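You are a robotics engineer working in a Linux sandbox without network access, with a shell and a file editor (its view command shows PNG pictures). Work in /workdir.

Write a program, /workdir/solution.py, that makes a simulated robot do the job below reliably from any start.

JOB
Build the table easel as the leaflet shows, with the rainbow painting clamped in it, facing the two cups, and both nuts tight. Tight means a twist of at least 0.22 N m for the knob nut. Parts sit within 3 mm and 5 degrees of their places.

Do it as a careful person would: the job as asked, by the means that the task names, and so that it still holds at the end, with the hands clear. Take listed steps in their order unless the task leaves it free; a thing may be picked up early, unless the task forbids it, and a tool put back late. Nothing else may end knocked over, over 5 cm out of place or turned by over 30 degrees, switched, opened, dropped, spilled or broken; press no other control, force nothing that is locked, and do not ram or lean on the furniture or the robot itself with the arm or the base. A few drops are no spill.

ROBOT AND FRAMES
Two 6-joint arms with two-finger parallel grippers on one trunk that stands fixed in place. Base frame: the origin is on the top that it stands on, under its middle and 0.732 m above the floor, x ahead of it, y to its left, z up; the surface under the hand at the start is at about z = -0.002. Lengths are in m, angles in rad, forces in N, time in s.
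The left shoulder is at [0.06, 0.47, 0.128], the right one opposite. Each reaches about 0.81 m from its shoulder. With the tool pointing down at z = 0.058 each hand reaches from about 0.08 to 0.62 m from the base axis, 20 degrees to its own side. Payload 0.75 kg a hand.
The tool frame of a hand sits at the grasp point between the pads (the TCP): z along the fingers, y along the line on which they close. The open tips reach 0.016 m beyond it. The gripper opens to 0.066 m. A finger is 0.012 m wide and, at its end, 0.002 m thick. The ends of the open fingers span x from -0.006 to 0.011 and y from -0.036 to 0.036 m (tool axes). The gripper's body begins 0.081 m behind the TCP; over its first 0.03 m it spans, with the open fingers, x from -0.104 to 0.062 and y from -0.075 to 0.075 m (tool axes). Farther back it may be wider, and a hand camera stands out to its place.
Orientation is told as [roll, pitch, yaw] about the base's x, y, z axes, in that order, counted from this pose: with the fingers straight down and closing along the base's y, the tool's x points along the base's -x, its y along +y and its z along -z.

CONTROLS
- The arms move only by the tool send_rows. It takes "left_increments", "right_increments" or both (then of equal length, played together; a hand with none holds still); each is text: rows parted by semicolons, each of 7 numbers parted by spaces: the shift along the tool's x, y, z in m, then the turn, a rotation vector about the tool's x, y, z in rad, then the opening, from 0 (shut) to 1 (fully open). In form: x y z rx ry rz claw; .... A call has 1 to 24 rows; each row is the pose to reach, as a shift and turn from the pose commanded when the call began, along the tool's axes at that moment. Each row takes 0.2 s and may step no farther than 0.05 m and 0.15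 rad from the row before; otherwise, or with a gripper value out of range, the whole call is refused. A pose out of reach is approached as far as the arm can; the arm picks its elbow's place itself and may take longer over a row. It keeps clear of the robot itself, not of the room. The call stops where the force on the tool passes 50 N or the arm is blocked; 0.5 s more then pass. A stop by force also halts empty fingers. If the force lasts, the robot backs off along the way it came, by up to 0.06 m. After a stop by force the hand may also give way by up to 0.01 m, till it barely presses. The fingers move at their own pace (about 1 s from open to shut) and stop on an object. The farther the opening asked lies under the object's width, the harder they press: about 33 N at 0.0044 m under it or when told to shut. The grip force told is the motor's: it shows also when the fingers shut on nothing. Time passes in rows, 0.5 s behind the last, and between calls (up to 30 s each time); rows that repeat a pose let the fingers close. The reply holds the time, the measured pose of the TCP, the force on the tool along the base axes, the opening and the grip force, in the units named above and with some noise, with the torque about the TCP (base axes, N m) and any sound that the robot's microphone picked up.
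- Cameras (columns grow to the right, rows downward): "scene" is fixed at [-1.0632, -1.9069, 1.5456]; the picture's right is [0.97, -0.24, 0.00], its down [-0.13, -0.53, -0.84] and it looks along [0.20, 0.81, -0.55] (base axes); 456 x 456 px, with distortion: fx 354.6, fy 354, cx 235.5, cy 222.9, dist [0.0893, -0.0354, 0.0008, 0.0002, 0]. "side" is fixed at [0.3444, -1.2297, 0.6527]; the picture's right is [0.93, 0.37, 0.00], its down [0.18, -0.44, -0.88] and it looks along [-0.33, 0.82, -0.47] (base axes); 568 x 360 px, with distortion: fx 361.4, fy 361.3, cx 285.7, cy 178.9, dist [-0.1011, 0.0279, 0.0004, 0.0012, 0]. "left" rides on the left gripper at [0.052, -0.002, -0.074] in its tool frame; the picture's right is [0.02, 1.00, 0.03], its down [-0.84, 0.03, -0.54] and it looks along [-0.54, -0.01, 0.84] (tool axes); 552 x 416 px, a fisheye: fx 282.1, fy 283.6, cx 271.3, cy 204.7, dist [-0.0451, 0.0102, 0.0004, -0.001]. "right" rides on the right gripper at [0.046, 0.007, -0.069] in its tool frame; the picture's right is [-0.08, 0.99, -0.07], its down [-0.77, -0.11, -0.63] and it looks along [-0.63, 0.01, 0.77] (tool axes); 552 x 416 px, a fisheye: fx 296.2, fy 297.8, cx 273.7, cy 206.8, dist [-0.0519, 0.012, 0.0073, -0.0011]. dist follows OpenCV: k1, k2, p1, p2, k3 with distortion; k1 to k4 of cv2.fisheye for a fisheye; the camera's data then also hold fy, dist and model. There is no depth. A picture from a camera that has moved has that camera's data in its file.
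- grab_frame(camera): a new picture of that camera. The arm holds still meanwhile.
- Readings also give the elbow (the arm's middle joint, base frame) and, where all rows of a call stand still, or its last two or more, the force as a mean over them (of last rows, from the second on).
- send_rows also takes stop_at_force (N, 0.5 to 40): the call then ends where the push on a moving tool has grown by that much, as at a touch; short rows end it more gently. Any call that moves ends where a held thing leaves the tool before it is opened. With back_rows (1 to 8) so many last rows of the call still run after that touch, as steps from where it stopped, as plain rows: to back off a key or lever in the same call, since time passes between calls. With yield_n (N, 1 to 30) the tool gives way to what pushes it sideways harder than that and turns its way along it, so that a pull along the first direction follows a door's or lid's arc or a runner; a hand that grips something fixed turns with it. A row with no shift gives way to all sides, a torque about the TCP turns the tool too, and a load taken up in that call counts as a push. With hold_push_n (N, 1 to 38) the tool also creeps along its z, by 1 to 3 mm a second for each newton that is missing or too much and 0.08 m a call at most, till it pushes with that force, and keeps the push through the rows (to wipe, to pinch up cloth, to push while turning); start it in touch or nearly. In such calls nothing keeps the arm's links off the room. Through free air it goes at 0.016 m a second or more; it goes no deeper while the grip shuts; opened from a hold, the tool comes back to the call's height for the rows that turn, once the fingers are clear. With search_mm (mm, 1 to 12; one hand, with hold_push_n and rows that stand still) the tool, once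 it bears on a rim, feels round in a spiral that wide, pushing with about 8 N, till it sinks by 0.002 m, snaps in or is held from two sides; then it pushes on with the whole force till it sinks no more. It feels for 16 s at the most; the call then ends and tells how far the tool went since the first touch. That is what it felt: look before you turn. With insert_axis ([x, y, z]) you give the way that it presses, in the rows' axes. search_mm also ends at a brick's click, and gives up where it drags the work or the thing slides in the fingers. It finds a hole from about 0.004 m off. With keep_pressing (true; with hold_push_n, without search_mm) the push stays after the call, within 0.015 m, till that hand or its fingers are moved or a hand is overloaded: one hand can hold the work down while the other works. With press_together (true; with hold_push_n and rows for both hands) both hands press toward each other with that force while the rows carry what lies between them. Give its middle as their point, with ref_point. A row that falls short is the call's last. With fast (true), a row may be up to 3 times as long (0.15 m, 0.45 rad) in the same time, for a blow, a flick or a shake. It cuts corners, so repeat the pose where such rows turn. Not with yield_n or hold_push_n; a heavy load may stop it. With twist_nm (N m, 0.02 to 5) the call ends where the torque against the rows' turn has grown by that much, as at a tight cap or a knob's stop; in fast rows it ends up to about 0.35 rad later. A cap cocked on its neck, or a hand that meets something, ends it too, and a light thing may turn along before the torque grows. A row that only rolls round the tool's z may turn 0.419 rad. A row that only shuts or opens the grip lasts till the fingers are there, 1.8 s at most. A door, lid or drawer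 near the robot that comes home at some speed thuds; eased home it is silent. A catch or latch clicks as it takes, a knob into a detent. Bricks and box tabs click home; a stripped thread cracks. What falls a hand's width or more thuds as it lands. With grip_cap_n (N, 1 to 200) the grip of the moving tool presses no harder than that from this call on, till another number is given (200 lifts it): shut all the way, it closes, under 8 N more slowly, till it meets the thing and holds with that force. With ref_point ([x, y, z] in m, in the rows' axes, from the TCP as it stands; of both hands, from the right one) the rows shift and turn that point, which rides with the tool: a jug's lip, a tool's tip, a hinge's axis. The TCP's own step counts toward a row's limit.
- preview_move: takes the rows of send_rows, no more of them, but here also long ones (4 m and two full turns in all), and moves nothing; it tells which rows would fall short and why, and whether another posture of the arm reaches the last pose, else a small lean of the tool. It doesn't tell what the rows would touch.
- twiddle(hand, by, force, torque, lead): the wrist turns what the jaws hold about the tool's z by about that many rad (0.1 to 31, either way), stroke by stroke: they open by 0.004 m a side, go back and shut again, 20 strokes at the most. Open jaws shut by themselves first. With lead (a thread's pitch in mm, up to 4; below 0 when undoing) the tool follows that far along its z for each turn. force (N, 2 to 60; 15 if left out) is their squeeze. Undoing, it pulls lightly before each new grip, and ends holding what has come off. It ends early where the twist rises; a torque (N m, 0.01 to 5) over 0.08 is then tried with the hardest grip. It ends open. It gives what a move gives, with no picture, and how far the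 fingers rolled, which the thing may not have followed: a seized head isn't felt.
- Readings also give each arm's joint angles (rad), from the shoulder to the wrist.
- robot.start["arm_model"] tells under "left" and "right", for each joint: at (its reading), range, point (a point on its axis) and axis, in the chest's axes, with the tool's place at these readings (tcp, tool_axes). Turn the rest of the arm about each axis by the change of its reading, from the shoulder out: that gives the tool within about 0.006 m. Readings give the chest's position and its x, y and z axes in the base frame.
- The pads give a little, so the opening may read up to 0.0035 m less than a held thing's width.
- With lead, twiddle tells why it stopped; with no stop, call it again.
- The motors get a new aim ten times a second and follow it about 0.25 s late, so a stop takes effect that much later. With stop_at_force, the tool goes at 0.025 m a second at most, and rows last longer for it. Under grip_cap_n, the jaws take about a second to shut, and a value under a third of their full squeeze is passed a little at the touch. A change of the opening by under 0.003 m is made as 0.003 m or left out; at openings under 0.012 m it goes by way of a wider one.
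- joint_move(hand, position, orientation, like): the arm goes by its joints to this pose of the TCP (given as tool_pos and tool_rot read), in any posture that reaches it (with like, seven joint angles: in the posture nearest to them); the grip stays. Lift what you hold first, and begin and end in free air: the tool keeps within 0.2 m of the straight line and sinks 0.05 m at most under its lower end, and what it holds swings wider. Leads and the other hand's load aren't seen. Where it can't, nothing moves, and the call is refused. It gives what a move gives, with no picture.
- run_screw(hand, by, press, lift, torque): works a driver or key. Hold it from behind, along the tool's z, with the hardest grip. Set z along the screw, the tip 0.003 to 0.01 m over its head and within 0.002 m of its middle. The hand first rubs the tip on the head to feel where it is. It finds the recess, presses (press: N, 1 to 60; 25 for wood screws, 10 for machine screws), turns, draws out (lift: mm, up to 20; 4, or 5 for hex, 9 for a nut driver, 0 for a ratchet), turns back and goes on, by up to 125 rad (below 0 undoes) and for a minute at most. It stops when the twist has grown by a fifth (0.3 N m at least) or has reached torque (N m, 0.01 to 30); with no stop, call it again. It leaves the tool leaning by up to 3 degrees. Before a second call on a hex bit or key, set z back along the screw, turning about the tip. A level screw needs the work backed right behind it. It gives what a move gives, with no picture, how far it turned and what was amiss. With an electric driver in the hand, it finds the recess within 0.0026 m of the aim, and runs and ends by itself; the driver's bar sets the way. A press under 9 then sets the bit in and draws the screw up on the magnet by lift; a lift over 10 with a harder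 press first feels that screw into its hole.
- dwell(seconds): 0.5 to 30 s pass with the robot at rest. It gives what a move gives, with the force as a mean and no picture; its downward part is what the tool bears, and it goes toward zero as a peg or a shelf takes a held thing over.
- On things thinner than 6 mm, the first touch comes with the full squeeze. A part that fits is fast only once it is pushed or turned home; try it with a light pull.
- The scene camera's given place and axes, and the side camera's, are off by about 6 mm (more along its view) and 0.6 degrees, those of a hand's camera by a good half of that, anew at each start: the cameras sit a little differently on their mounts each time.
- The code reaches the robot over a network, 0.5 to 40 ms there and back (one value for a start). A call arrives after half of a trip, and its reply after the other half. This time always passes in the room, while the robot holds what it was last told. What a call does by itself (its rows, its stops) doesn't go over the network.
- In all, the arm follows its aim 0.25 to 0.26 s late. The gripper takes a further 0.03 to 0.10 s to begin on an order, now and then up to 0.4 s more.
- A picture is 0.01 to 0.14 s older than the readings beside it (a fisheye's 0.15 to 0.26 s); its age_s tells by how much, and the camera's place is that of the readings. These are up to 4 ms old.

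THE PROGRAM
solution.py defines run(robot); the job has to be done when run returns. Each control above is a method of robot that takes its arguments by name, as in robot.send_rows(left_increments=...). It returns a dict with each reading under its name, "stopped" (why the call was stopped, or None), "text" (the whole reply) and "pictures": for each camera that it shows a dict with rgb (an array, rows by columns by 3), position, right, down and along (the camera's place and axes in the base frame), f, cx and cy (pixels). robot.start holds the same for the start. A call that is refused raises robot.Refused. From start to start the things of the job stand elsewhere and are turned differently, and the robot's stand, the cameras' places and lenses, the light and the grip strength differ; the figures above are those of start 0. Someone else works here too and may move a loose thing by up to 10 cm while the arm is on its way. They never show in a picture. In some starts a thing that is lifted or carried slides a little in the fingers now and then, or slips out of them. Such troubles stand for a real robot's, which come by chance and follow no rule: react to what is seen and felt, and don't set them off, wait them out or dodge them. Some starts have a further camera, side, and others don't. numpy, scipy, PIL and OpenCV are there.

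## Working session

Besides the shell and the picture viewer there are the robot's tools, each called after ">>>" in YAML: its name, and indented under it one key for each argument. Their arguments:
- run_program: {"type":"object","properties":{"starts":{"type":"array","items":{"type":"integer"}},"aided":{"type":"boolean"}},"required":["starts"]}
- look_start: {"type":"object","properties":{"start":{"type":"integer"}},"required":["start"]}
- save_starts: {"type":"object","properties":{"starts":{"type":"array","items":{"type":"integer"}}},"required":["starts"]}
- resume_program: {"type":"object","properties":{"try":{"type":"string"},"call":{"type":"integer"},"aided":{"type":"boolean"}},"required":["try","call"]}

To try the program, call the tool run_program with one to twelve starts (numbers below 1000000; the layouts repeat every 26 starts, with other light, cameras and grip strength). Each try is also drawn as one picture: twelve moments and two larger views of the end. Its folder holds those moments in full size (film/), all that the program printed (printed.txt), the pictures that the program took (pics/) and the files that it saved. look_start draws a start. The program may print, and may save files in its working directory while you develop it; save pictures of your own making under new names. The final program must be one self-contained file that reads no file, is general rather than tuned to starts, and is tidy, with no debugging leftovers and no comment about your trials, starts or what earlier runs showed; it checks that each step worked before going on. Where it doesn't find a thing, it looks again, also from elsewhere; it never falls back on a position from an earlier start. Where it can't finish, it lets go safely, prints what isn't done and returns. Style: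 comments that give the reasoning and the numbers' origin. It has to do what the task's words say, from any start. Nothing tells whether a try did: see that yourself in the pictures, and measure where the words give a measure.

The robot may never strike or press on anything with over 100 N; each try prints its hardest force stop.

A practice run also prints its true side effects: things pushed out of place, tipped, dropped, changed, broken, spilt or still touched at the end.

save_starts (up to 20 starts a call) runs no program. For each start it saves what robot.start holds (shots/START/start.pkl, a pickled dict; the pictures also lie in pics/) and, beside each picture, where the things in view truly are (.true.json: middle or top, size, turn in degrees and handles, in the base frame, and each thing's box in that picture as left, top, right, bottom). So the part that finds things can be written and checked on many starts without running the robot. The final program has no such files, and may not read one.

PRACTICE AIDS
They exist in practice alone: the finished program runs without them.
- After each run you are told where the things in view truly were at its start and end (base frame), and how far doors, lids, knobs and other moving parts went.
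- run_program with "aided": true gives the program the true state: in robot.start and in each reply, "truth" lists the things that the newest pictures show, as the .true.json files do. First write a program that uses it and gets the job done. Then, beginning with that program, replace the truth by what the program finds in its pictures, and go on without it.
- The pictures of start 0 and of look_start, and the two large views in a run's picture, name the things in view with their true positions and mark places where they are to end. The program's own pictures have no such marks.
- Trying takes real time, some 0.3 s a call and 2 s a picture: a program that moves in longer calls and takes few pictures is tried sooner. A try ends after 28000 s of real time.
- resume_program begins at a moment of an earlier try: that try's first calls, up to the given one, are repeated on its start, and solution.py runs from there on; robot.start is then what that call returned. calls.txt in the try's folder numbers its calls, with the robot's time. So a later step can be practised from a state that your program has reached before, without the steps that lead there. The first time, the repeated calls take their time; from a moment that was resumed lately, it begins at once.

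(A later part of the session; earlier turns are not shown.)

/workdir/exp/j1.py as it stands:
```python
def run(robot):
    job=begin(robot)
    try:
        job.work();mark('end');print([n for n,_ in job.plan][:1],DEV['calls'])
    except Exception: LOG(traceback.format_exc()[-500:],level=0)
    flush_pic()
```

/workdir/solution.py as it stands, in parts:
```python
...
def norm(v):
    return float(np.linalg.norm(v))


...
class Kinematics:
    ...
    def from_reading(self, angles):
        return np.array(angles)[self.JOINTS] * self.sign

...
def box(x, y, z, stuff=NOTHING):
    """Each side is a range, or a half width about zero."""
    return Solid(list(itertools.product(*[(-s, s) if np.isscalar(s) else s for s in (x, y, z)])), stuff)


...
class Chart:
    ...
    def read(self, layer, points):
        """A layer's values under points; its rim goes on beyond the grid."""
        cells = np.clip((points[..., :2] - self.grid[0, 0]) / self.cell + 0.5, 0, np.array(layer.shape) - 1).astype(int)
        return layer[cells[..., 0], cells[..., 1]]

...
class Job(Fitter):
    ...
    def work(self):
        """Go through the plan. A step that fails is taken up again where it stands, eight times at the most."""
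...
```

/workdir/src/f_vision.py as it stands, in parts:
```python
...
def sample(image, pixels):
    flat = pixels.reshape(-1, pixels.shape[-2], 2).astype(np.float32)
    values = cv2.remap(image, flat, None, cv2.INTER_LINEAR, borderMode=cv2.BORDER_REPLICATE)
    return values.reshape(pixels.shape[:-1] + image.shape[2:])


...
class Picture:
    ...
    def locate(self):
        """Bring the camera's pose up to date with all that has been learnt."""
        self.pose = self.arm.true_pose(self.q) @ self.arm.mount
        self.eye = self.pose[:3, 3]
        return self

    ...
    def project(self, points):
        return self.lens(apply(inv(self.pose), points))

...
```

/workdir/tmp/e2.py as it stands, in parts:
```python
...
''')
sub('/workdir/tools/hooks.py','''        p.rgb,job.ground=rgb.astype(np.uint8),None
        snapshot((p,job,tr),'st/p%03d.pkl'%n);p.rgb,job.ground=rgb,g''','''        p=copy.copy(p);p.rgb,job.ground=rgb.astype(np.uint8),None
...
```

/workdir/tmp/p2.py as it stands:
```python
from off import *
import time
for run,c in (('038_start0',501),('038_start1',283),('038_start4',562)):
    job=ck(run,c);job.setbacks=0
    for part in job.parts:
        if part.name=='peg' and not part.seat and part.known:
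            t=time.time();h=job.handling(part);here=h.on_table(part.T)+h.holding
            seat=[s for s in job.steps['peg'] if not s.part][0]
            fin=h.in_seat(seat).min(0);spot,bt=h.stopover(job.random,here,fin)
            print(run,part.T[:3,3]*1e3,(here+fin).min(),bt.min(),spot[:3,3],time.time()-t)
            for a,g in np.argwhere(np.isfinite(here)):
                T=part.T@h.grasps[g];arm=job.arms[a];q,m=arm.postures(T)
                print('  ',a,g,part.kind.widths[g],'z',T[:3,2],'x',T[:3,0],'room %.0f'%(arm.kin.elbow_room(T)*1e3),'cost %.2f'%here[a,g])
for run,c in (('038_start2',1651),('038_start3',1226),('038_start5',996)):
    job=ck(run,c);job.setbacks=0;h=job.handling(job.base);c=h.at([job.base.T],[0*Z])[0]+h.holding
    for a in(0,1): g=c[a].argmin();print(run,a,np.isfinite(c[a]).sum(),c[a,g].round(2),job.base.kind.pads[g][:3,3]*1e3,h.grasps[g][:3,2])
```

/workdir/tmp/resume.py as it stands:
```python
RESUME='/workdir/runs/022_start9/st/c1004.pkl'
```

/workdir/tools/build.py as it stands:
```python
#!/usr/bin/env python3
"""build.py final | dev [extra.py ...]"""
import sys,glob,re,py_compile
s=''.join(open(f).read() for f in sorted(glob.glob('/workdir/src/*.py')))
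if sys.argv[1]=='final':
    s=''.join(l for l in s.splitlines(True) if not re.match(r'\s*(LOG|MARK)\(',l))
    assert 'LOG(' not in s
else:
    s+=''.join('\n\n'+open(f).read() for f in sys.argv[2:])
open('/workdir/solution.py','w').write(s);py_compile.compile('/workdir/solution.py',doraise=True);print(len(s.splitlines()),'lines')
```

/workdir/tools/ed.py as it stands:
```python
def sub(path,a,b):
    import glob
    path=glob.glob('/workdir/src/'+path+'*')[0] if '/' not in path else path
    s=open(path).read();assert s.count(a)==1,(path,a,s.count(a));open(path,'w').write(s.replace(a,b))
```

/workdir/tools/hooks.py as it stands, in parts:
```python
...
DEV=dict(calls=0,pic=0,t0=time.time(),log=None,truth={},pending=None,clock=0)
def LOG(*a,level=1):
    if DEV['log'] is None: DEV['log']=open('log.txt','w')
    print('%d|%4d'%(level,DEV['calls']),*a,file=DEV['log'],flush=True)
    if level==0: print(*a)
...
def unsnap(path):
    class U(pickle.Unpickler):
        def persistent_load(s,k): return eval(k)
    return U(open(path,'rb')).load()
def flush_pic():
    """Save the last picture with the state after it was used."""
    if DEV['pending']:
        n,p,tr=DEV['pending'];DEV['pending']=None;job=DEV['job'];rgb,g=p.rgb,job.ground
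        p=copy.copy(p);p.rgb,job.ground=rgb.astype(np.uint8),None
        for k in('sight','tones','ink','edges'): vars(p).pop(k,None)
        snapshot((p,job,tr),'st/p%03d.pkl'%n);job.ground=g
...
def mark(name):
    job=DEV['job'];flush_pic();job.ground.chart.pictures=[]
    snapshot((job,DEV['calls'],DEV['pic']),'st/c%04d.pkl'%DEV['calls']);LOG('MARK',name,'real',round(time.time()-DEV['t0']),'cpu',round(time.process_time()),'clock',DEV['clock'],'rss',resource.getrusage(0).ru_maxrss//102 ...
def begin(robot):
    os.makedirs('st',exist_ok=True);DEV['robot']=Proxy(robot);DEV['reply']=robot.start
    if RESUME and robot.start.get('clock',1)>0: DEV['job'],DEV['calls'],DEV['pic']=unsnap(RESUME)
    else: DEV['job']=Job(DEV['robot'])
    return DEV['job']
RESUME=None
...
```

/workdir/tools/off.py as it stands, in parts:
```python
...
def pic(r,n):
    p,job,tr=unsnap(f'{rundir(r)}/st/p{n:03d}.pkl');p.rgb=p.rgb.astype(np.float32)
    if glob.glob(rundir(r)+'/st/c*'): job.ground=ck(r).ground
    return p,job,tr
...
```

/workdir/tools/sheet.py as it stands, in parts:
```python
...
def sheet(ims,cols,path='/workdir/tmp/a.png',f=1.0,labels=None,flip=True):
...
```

```bash
cd /workdir && cat src/g_find.py tools/sheet.py
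```

```text
# ----------------------------------------------------------------------------
# Finding things on the table
# ----------------------------------------------------------------------------

class Rest:
    """A way for a shape to lie: which of its axes is up, and the mm between it and the table.

    rough says how unsure that is (mm of height, degrees of tilt); turns is how often its outline
    repeats in a full turn (0: it is round).
    """

    def __init__(self, shape, up=Z, lift=0, rough=(0.3, 0.3), turns=1):
        self.shape, self.rough, self.turns = shape, rough, turns
        self.R = frame(up, X if abs(up[0]) < 0.9 else Z).T
        self.lift = lift * MM - ((shape.corners - shape.middle) @ self.R[2]).min()
        # Its edges as seen from straight above: place, inward direction and material.
        tops = shape.faces @ self.R[2] > 0.05
        k = np.flatnonzero(tops.sum(1) == 1)
        inward = -unit(shape.faces[k, tops[k].argmin(1)] @ self.R.T * [1, 1, 0])
        to = shape.points[k] + 0.6 * MM * inward @ self.R - 99 * self.R[2]
        depth, stuff, _, _ = shape.cast(99 * self.R[2], unit(to))
        shown = abs(depth - np.linalg.norm(to, axis=1)) < 4 * MM
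        points, inward = (shape.points[k][shown] - shape.middle) @ self.R.T, inward[shown]
        J = np.c_[inward[:, :2], np.cross(points, inward)[:, 2] / shape.radius]
        share = np.sqrt(np.einsum("ni,ij,nj->n", J, np.linalg.inv(J.T @ J + np.eye(3)), J))
        k = np.searchsorted(np.cumsum(share) / share.sum(), (np.arange(48) + 0.5) / 48)
        self.points, self.stuff, self.ways = points[k], stuff[shown][k], np.arctan2(inward[k, 1], inward[k, 0])

    def at(self, xy, yaw, size):
        R = rot(yaw * Z) @ self.R
        return pose(R, np.r_[xy, self.lift * size] - R @ self.shape.middle * size)

    def put(self, thing, T, mm, degrees):
        doubt = (mm, mm, self.rough[0]), (self.rough[1], self.rough[1], degrees if self.turns else 0.1)
        thing.put(T, spread(*doubt, thing.level(T)))


class Chart:
    """Pictures laid over a grid on the table. What lies at the chosen height adds up; the rest smears out."""

    def __init__(self, pictures, low, high, cell=2.5 * MM):
        self.pictures, self.cell, self.layers = pictures, cell, {}
        self.grid = np.moveaxis(np.mgrid[low[0]:high[0]:cell, low[1]:high[1]:cell], 0, -1).astype(np.float32)

    def views(self, height, slant=2.1):
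        """For each picture: its pixel for each cell, the cells it shows from near enough, and their distance."""
        points = np.dstack([self.grid, np.full(self.grid.shape[:2], height)])
        for picture in self.pictures:
            pixels = picture.locate().project(points)
            far = np.linalg.norm(points - picture.eye, axis=2)
            shown = far < np.minimum(picture.sight[picture.cell(pixels)], slant * (picture.eye[2] - height))
            yield picture, pixels, shown, far[shown]

    def read(self, layer, points):
        """A layer's values under points; its rim goes on beyond the grid."""
        cells = np.clip((points[..., :2] - self.grid[0, 0]) / self.cell + 0.5, 0, np.array(layer.shape) - 1).astype(int)
        return layer[cells[..., 0], cells[..., 1]]

    def edges(self, stuff, height):
        """For 12 directions, 0 to 1 in each cell: is there an edge with the material on that side?"""
        if (stuff, height) not in self.layers:
            weights = np.ones(self.grid.shape[:2], np.float32)
            total = np.array([0.15 * weights] * 12)
            for picture, pixels, shown, far in self.views(height):
                along_x, along_y = [g[shown] for g in np.gradient(pixels, axis=(0, 1))]
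                cells, weight = picture.cell(pixels[shown]), far ** -3
                weights[shown] += weight
                for i, angle in enumerate(np.arange(12) * math.pi / 6):
                    tangent = math.cos(angle) * along_y - math.sin(angle) * along_x
                    way = np.round(np.arctan2(tangent[:, 0], -tangent[:, 1]) * 6 / math.pi).astype(int) % 12
                    off = picture.edge_distance(stuff)[(way, *cells)] * far / (4 * picture.focal[0] * 1.2 * self.cell)
                    total[i][shown] += weight / (1 + off ** 2)
            self.layers[stuff, height] = total / weights
        return self.layers[stuff, height]

    def candidates(self, rest, size, most):
        """The poses at which a resting shape's outline fits best, with their scores."""
        heights = np.round((rest.points[:, 2] + rest.lift) * size / (4 * MM)) * 4 * MM
        pad, (rows, columns) = int(rest.shape.radius * size / self.cell) + 1, self.grid.shape[:2]
        layers = {key: np.pad(self.edges(*key), ((0, 0), (pad, pad), (pad, pad))) for key in sorted(set(zip(rest.stuff, heights)))}
        yaws = np.arange(0, 2 * math.pi / rest.turns, min(0.2, 2.2 / pad)) if rest.turns else [0]
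        peaks = []
        for yaw in yaws:
            score = np.zeros((rows, columns), np.float32)
            places = np.round(rest.points @ rot(yaw * Z).T * size / self.cell).astype(int) + pad
            ways = np.round((rest.ways + yaw) * 6 / math.pi).astype(int) % 12
            for (i, j, _), way, *key in zip(places, ways, rest.stuff, heights):
                score += layers[tuple(key)][way, i:i + rows, j:j + columns]
            top = np.flatnonzero(score >= cv2.dilate(score, np.ones((9, 9))))
            peaks += [(score.flat[k] / len(ways), self.grid.reshape(-1, 2)[k], yaw)
                      for k in top[np.argsort(-score.flat[top])[:most]]]
        chosen = []
        for score, xy, yaw in sorted(peaks, key=lambda peak: -peak[0]):
            if len(chosen) < most and all(norm(xy - p) > 10 * self.cell or abs(wrap(yaw - a)) > 0.7 for _, p, a in chosen):
                chosen.append((score, xy, yaw))
        return [(score, rest, rest.at(xy, yaw, size)) for score, xy, yaw in chosen]


def prominence(picture, body):
    """How much of a body a picture shows, and how large."""
    points = body.world(body.shape.points[::len(body.shape.points) // 40])
    return picture.locate().shows(points).mean() ** 2 / norm(body.middle - picture.eye)


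def examine(thing, pictures, most=4):
    """Fit a thing in the pictures that show it best and learn from them. Tells, from 0 to 1, how well it fits."""
    found = total = 0.0
    for picture in sorted(pictures, key=lambda p: -prominence(p, thing.body))[:most]:
        fit = Fit(picture, thing)
        if fit.count >= 12:
            found, total = found + fit.count * fit.quality * fit.colour_match(), total + fit.count
            if found < 0.3 * total:
                break
            if fit.quality > 0.55:
                fit.accept()
    return found / (total + 8)


def choose(thing, candidates, pictures, mm=4, least=0.5):
    """Try the candidate poses in turn and keep the best, if it fits well enough."""
    belief = thing.belief
    before, best = belief.save(), (least, None)
    for score, rest, T in candidates:
        points = Body(thing.shape, T, belief.size).world(thing.shape.points[::5])
        if all((body.distance(points) < 0).mean() < 0.15 for body in belief.bodies(but=[thing])):
            rest.put(thing, T, mm, min(8, mm * MM / thing.shape.radius / DEG))
            quality = examine(thing, pictures)
            LOG(thing.name, "cand", round(float(score), 2), (apply(T, thing.shape.middle) * 1e3).round(), round(heading(T[:3, :3] @ rest.R[0]) / DEG), round(quality, 2), level=2)
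            if quality > best[0]:
                best = quality, belief.save()
            belief.restore(before)
    if best[1]:
        belief.restore(best[1])
    return best[0] if best[1] else 0


BENCH = (-0.05, -0.75), (0.76, 0.72)      # the part of the table that the hands can get at


def find_leaflets(pictures):
    """Leaflets are as pale as the room, so they are found by their pattern: drawings with white between them."""
    chart, layers = Chart(pictures, (0.1, -1.2), (1.1, 1.2), 8 * MM), []
    for height in DRAWING_HEIGHTS:
        total, count = np.zeros((2, *chart.grid.shape[:2]))
        for picture, pixels, shown, _ in chart.views(height, slant=6):
            total[shown] += picture.ink[picture.cell(pixels[shown])] - 0.5
            count += shown
        layers.append(cv2.GaussianBlur(total / (count + 0.3), (0, 0), 0.8))

    def score(guesses):
        x, y, yaw, size = guesses.T[..., None]
        total = 0
        for layer, height in zip(layers, DRAWING_HEIGHTS):
            u, v = size * np.add.outer([0, -0.043, 0.043], DRAWING_COLUMNS)[:, None], size * height * math.tan(30 * DEG)
            ink = chart.read(layer, np.stack([x + u * np.cos(yaw) - v * np.sin(yaw), y + u * np.sin(yaw) + v * np.cos(yaw)], -1))
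            total += (ink[0] - ink[1:].max(0)).mean(1) / len(layers)
        return total

    random, found = np.random.default_rng(0), []
    low, high = np.array([0.3, -1, -130 * DEG, 0.9]), np.array([0.85, 1, -50 * DEG, 1.1])     # facing the robot
    everywhere = random.uniform(low, high, (150000, 4))
    everywhere = everywhere[np.argsort(-np.concatenate([score(some) for some in np.split(everywhere, 15)]))]
    while len(everywhere):
        best = seek(lambda guesses: -score(guesses.clip(low, high)), everywhere[:100], (0.015, 0.015, 0.06, 0.03), random).clip(low, high)
        LOG("leaflet", score(best[None]), best)
        if score(best[None])[0] < 0.35:
            break
        x, y, yaw, size = best
        found.append(Body(LEAFLET, shift(x, y) @ turn(yaw * Z), size))
        everywhere = everywhere[abs(everywhere[:, 1] - y) > 0.42]
    return found


class Ground:
    """Where the table is bare, leaving the kit's parts aside: not under a board, a stand or a neighbour's things."""

    def __init__(self):
        self.chart = Chart([], *BENCH, 5 * MM)
        self.votes = np.zeros(self.chart.grid.shape[:2])
        self.room = self.clutter = self.votes + 1

    def update(self, pictures, bodies):
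        self.chart.pictures = pictures
        points = np.dstack([self.chart.grid, 0 * self.votes])
        for picture, pixels, shown, far in self.chart.views(0):
            light, rg, gb = [tone[picture.cell(pixels[shown])] for tone in picture.tones]
            bare = (light > -0.45) & (abs(rg) < 0.13) & (abs(rg + gb) < 0.17)
            open_view = cast(bodies, picture.eye, unit(points[shown] - picture.eye))[4] < 0
            # A board hides some bare table from each side, so one sight of the table outweighs two of a board.
            self.votes[shown] += open_view * np.where(bare, 2.5, -1) / far ** 2
        bare = self.votes > 0
        for body in bodies:
            if body.shape is not LEAFLET and abs(body.world(body.shape.corners)[:, 2].min()) < 2 * MM:
                bare |= (body.distance(points + 2 * MM * Z) < np.where(self.votes == 0, 25 * MM, 4 * MM))
        speck = np.ones((3, 3))
        taken = ndimage.binary_closing(ndimage.binary_opening(~bare, speck), speck, 2)
        self.room = ndimage.distance_transform_edt(~taken) * self.chart.cell
        self.clutter = ndimage.distance_transform_edt(~(taken & (self.votes < 0))) * self.chart.cell

    def room_at(self, points):
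        """Distance to the next spot that isn't known to be bare."""
        return self.chart.read(self.room, points)

    def clutter_at(self, points):
        """Distance to the next spot that is known not to be bare."""
        return self.chart.read(self.clutter, points)
import cv2,numpy as np,pickle,sys
def sheet(ims,cols,path='/workdir/tmp/a.png',f=1.0,labels=None,flip=True):
    out=[]
    for i,im in enumerate(ims):
        im=np.ascontiguousarray(im[::-1,::-1,::-1] if flip else im[...,::-1])
        if f!=1: im=cv2.resize(im,None,fx=f,fy=f,interpolation=cv2.INTER_CUBIC if f>1 else cv2.INTER_AREA)
        if labels: cv2.putText(im,str(labels[i]),(5,18),0,.55,(0,255,255),1,cv2.LINE_AA)
        out.append(im)
    while len(out)%cols: out.append(out[0]*0)
    cv2.imwrite(path,np.vstack([np.hstack(out[i:i+cols]) for i in range(0,len(out),cols)]))
```

```bash
cd /workdir && cat > tmp/p4.py <<'E'
from off import *
ims=[]
for h in (0.004,0.012,0.02):
  for run,n in (('038_start4',100),('038_start4',97)):
    p,job,tr=pic(run,n);p.locate()
    g=np.moveaxis(np.mgrid[0.03:0.2:0.0004,0.33:0.5:0.0004],0,-1);P=np.dstack([g,np.full(g.shape[:2],h)])
    im=255*(sample(p.rgb,p.project(P))/255)**.6;im=im.astype(np.uint8)
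    for k in range(0,425,25): im[k,::6]=im[::6,k]=(255,255,0)
    ims.append(im)
sheet([ims[i] for i in (0,2,4,1,3,5)],3,flip=False)
E
tools/py tmp/p4.py
```

```text
(no output)
```

View /workdir/tmp/a.png

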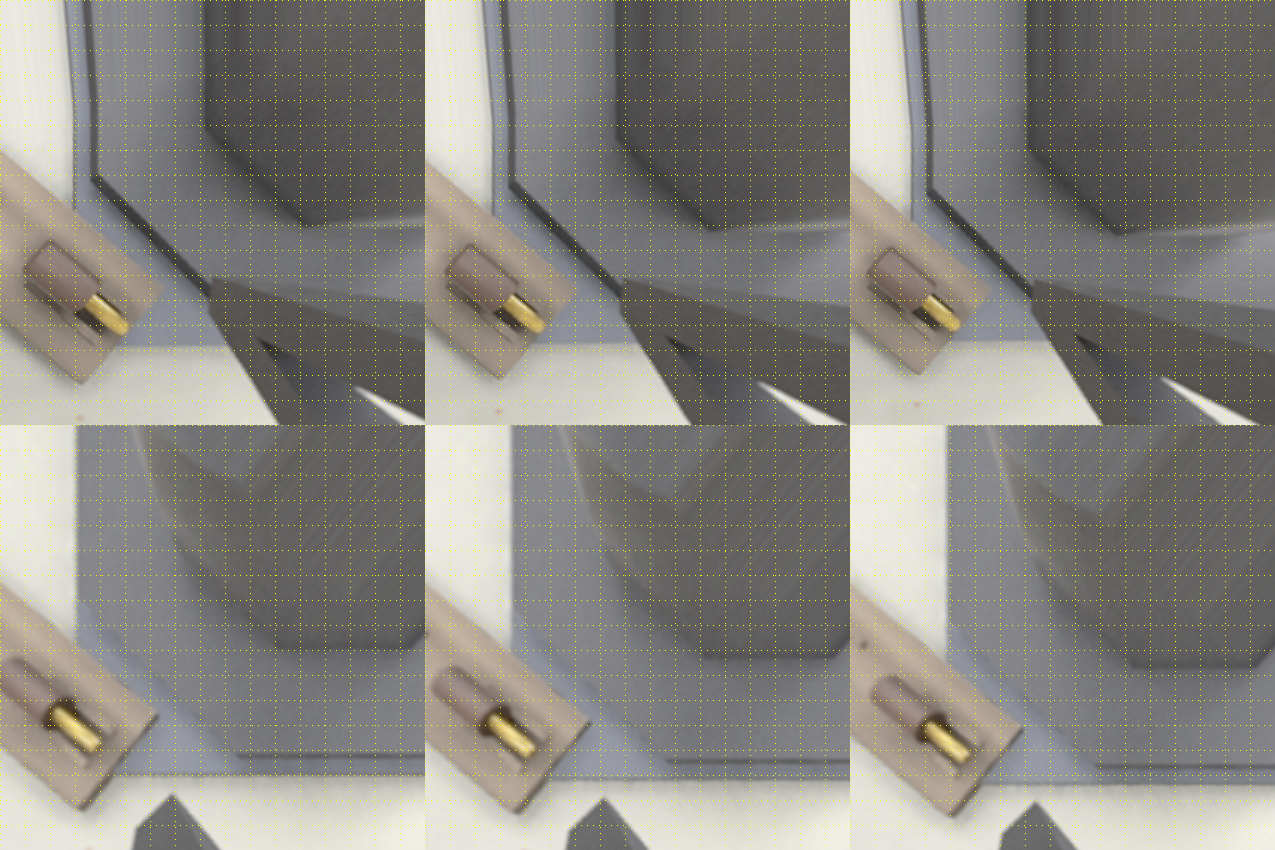

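```bash
cd /workdir && cat > tmp/e.py <<'E'
from ed import sub
sub('i_',"box((-115, 108), 110, (0, 20))","box((-115, 108), 110, (0, 9))")
E
tools/py tmp/e.py
python3 - <<'E'
s=open('/workdir/tools/hooks.py').read()
s=s.replace("DEV['job'],DEV['calls'],DEV['pic']=unsnap(RESUME)","DEV['job'],DEV['calls'],DEV['pic']=min(map(unsnap,RESUME),key=lambda s:sum(norm(a.q-a.kin.from_reading(robot.start[a.side+'_joint angles'])) for a in s[0].arms))")
open('/workdir/tools/hooks.py','w').write(s)
E
cat > tools/res <<'E'
#!/bin/bash
# res "RUN:CALL RUN:CALL ..." [exp] : build a dev program that resumes from whichever of these checkpoints matches the joints
echo -n "RESUME=[" > /workdir/tmp/resume.py
for x in $1; do d=$(ls -d /workdir/runs/${x%:*}* | head -1); f=$(printf "%s/st/c%04d.pkl" $d ${x#*:}); ls $f >/dev/null; echo -n "'$f'," >> /workdir/tmp/resume.py; done
echo "]" >> /workdir/tmp/resume.py
python3 /workdir/tools/build.py dev /workdir/tools/hooks.py /workdir/tmp/resume.py ${2:-/workdir/exp/j1.py}
E
cat > exp/one.py <<'E'
def run(robot):
    job=begin(robot)
    try:
        rest=job.plan[1:];job.plan=job.plan[:1];job.setbacks=0
        job.work();job.plan+=rest;mark('end');print([n for n,_ in job.plan][:1],DEV['calls'])
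    except Exception: LOG(traceback.format_exc()[-700:],level=0)
    flush_pic()
E
tools/res "038_start0:501 038_start1:283 038_start4:562 038_start3:1226" exp/one.py; python3 -m py_compile solution.py; tools/py tmp/p2.py | cut -c1-150 | grep -v "^   "
```

```text
2525 lines
038_start0 [181.02 415.84  15.72] 2.481000854601741 6.658699257956838 [0.09 0.21 0.01] 0.5022437572479248
038_start1 [207.4  515.24  16.43] inf 6.8795456117155815 [0.08 0.14 0.01] 0.4643998146057129
038_start4 [148.92 359.7   16.12] inf 6.990476345493926 [0.13 0.21 0.01] 0.6306264400482178
038_start2 0 7 0.26 [-89.25  54.    15.06] [ 0.   -0.5  -0.87]
038_start2 1 9 0.29 [89.25 54.   15.06] [ 0.   -0.5  -0.87]
038_start3 0 7 0.24 [89.25 54.   15.19] [ 0.   -0.71 -0.71]
038_start3 1 3 0.46 [89.25 54.   15.06] [ 0.   -0.5  -0.87]
038_start5 0 13 0.25 [-89.25  54.    15.06] [ 0.   -0.5  -0.87]
038_start5 1 9 0.27 [89.25 54.   15.06] [ 0.   -0.5  -0.87]
```

>>> resume_program:
  try: "038_start1"
  call: 283
  aided: true

```text
start 1: the program ran to its end; ended at 717 s after 190 calls; force stops 0; side effects: none; picture: runs/039_start1/film.png
truly, at the start (base frame, m): easel base middle [0.353, 0.258, 0.016], turned 82.0 degrees; upright middle [0.315, 0.569, 0.024], turned 167.0 degrees; upright middle [0.38, 0.556, 0.024], turned -110.0 degrees; ledge peg middle [0.22, 0.613, 0.015], turned 176.0 degrees; ledge peg middle [0.212, 0.513, 0.015], turned 179.0 degrees; foot rail middle [0.323, -0.158, 0.007], turned 106.0 degrees; ledge middle [0.464, -0.21, 0.014], turned 164.0 degrees; rainbow painting middle [0.473, 0.512, 0.056], turned -64.0 degrees; clamp bar middle [0.403, -0.024, 0.012], turned -108.0 degrees; head rail middle [0.061, 0.221, 0.005], turned 178.0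 degrees; steel cup middle [0.131, -0.053, 0.013], turned -7.0 degrees; steel cup middle [0.176, -0.137, 0.013], turned -130.0 degrees; knob nut middle [0.111, 0.595, 0.006], turned -124.0 degrees; knob nut middle [0.154, 0.336, 0.006], turned 127.0 degrees; clamp rest middle [0.423, -0.042, 0.004], turned -96.0 degrees; peg board middle [0.214, 0.525, 0.004], turned -94.0 degrees
truly, at the end (base frame, m): easel base middle [0.253, 0.039, 0.016], turned 97.0 degrees; upright middle [0.226, 0.097, 0.128], turned -83.0 degrees; upright middle [0.24, -0.023, 0.128], turned -83.0 degrees; ledge peg middle [0.225, 0.11, 0.072], turned -179.0 degrees; ledge peg middle [0.241, -0.035, 0.072], turned 179.0 degrees; foot rail middle [0.233, 0.037, 0.042], turned 97.0 degrees; ledge middle [0.464, -0.21, 0.014], turned 164.0 degrees; rainbow painting middle [0.473, 0.512, 0.056], turned -64.0 degrees; clamp bar middle [0.403, -0.024, 0.012], turned -108.0 degrees; head rail middle [0.061, 0.221, 0.005], turned 178.0 degrees; steel cup middle [0.131, -0.053, 0.013], turned -7.0 degrees; steel cup middle [0.176, -0.137, 0.013], turned -130.0 degrees; brass saddle middle [0.304, -0.557, 0.015], turned -82.0 degrees; spacer block middle [0.278, -0.509, 0.013], turned -88.0 degrees; drive roller middle [0.412, -0.525, 0.021], turned -131.0 degrees; clamp rest middle [0.423, -0.042, 0.004], turned -96.0 degrees
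['fit the ledge'] 473
```

```bash
cd /workdir; tools/lq 039_start1 0 2000; grep MARK runs/039_start1/log.txt
```

```text
 295 fetch peg direct inf by table 7.23 here 1.67 finish 0.24
 295 take left peg [ 3.86 0. -2.5 ] [-0.87 -0.5 0. ] [ 0.5 -0.87 0. ]
 304 gone [-0.31 1.08 -0.9 7.76 3.42 5.26] width 40.6
 319 fetch peg direct 0.67 by table 4.85 here 0.32 finish 0.24
 319 take right peg [ 5.51 0. -13. ] [-0.97 0. 0.26] [0.26 0. 0.97]
 335 gone [-0.33 -1.49 -4.24 -6.19 3.74 -1.64] width 14.0
 355 entered 11.4 of 11.6
 356 short [-0.48 0.56 7.05]
 362 look_at peg 0.94 [1.03 0.85 1.52] TRUE [-0.8 -0.3 0.7] tilt 87
 362 press right [-0.54 -0.54 0.64]
 383 look_at peg 0.88 [-0.77 0.3 4.55] TRUE [0.3 0.6 0.7] tilt 87
 427 fetch peg direct 0.62 by table 4.73 here 0.22 finish 0.25
 427 take left peg [ 4.2 0. -13. ] [-1. 0. -0.] [-0. 0. 1.]
 437 gone [ 0.34 1.15 -0.33 -1.09 3.75 -4.59] width 14.0
 465 entered 11.7 of 11.6
 466 short [-0.69 0.91 9.2 ]
 473 look_at peg 0.8 [0.4 0.51 3.53] TRUE [ 1.6 -1.2 0.7] tilt 87
1| 283 MARK fit the pegs real 352 cpu 1 clock 0 rss 95
1| 283 MARK peg real 352 cpu 1 clock 0 rss 95
1| 383 MARK peg real 493 cpu 9 clock 563.8 rss 274
1| 473 MARK end real 627 cpu 19 clock 717.1 rss 278
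```

>>> resume_program:
  try: "038_start3"
  call: 1226
  aided: true

```text
start 3: the program ran to its end; ended at 2477 s after 112 calls; force stops 0; side effects: none; picture: runs/040_start3/film.png
truly, at the start (base frame, m): easel base middle [0.276, 0.017, 0.01], turned 73.0 degrees; upright middle [0.293, 0.35, 0.018], turned -93.0 degrees; upright middle [0.343, 0.349, 0.018], turned -94.0 degrees; ledge peg middle [0.463, -0.375, 0.008], turned 166.0 degrees; ledge peg middle [0.387, -0.357, 0.008], turned 166.0 degrees; foot rail middle [0.041, -0.143, 0.0], turned 159.0 degrees; ledge middle [0.203, 0.31, 0.008], turned -86.0 degrees; rainbow painting middle [0.424, 0.254, 0.053], turned 85.0 degrees; clamp bar middle [0.358, -0.219, 0.006], turned -105.0 degrees; head rail middle [0.365, -0.464, -0.002], turned -173.0 degrees; steel cup middle [0.002, -0.281, 0.007], turned -87.0 degrees; steel cup middle [0.132, -0.276, 0.007], turned 122.0 degrees; clamp rest middle [0.375, -0.229, -0.002], turned -93.0 degrees; peg board middle [0.386, -0.357, -0.003], turned 166.0 degrees; leaflet middle [0.545, -0.085, 0.116], turned -100.0 degrees; slotted block middle [0.424, 0.254, 0.002], turned -95.0 degrees
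truly, at the end (base frame, m): easel base middle [0.255, 0.005, 0.01], turned 87.0 degrees; upright middle [0.238, 0.069, 0.129], turned -93.0 degrees; upright middle [0.23, -0.057, 0.129], turned -93.0 degrees; ledge peg middle [0.229, -0.071, 0.069], turned -5.0 degrees; ledge peg middle [0.239, 0.083, 0.069], turned -5.0 degrees; foot rail middle [0.233, 0.006, 0.037], turned -93.0 degrees; ledge middle [0.247, 0.005, 0.094], turned 87.0 degrees; rainbow painting middle [0.255, 0.004, 0.144], turned 87.0 degrees; clamp bar middle [0.249, 0.005, 0.199], turned 87.0 degrees; head rail middle [0.236, 0.006, 0.237], turned 87.0 degrees; steel cup middle [0.002, -0.281, 0.007], turned -87.0 degrees; steel cup middle [0.132, -0.276, 0.007], turned 122.0 degrees; knob nut middle [0.239, 0.069, 0.25], turned 20.0 degrees; knob nut middle [0.232, -0.057, 0.25], turned -68.0 degrees; clamp rest middle [0.375, -0.229, -0.002], turned -93.0 degrees; peg board middle [0.384, -0.357, -0.003], turned 166.0 degrees
['fit the cups'] 1338
```

```bash
cd /workdir; tools/lq 040_start3 0 2000 2 | grep -vE " fit |glide"; grep MARK runs/040_start3/log.txt; ls runs/040_start3
```

```text
1235 stroke 6 2.78 30.9 [-0.61 -0.09 14.14] TRUE [ 1.3 -3.2 3. ] tilt 1
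1243 look_at peg 0.72 [1.4 0.24 4.61] TRUE [ 1.3 -1.5 0.3] tilt 87
1243 press left [-0.54 0.54 0.64]
1263 look_at peg 0.87 [0.18 0.29 1.04] TRUE [ 0.3 -1.6 1.3] tilt 88
1267 look_at peg 0.83 [0.25 0.04 0.6 ] TRUE [-0.5 0.4 0.3] tilt 87
1267 take right base [-89.25 54. 15.06] [ 0. -0.5 -0.87] [ 0. 0.87 -0.5 ]
1277 gone [-0.65 -0.2 -2.74 -5.89 -0.73 1.69] width 22.4
1288 pull 0.07 [0.02] 28.9
1289 pull 0.07 [0.03] 28.9
1290 pull 0.07 [0.04] 28.6
1291 pull 0.07 [0.04] 28.6
1292 pull 0.07 [0.03] 28.6
1293 pull 0.07 [0.06] 28.6
1294 pull 0.07 [0.11] 28.6
1295 pull 0.07 [0.1] 28.6
1296 pull 0.07 [0.08] 28.6
1297 pull 0.07 [0.15] 28.6
1298 pull 0.07 [0.18] 28.6
1299 pull 0.07 [0.2] 28.6
1300 pull 0.07 [0.23] 28.6
1301 pull 0.07 [0.23] 28.6
1302 pull 0.07 [0.31] 28.6
1303 pull 0.07 [0.37] 28.6
1304 pull 0.07 [0.39] 28.6
1304 stroke 7 0.59 28.6 [-1.63 2.22 11.41] TRUE [-1.7 -3.4 2. ] tilt 1
1312 look_at nut 0.94 [0.47 0.11 0.51] TRUE [-0.8 -2.3 1. ] tilt 0
1314 look_at peg 0.9 [0.68 0.05 3.27] TRUE [ 0.3 -1.6 0.3] tilt 87
1319 look_at peg 0.82 [1.28 0.13 0.5 ] TRUE [-0.5 0.4 0.3] tilt 87
1319 press right [-0.54 -0.54 0.64]
1338 look_at peg 0.91 [0.17 0.39 2.6 ] TRUE [-0.5 0.4 0.3] tilt 89
1|1226 MARK fit the nuts real 1906 cpu 1 clock 0 rss 96
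1|1226 MARK nut real 1906 cpu 1 clock 0 rss 97
1|1267 MARK nut real 1984 cpu 5 clock 2372.0 rss 221
1|1338 MARK end real 2148 cpu 10 clock 2476.5 rss 247
calls.txt
film
film.png
log.txt
pics
printed.txt
solution.py
st
```

```bash
cd /workdir; python3 tools/build.py dev tools/hooks.py exp/j1.py; pgrep -af "free" ; tail -3 tmp/mem.txt; (nohup sh -c 'while true; do free -m | sed -n 2p; sleep 20; done' > tmp/mem.txt 2>&1 &) ; df -h /workdir | tail -1; du -sh runs
```

```text
2521 lines
6 [kworker/R-kvfree_rcu_reclaim]
38 [kworker/R-bpf_arena_free]
332
332
336
/dev/vda        252G  5.0G   77G   7% /
3.2G	runs
```

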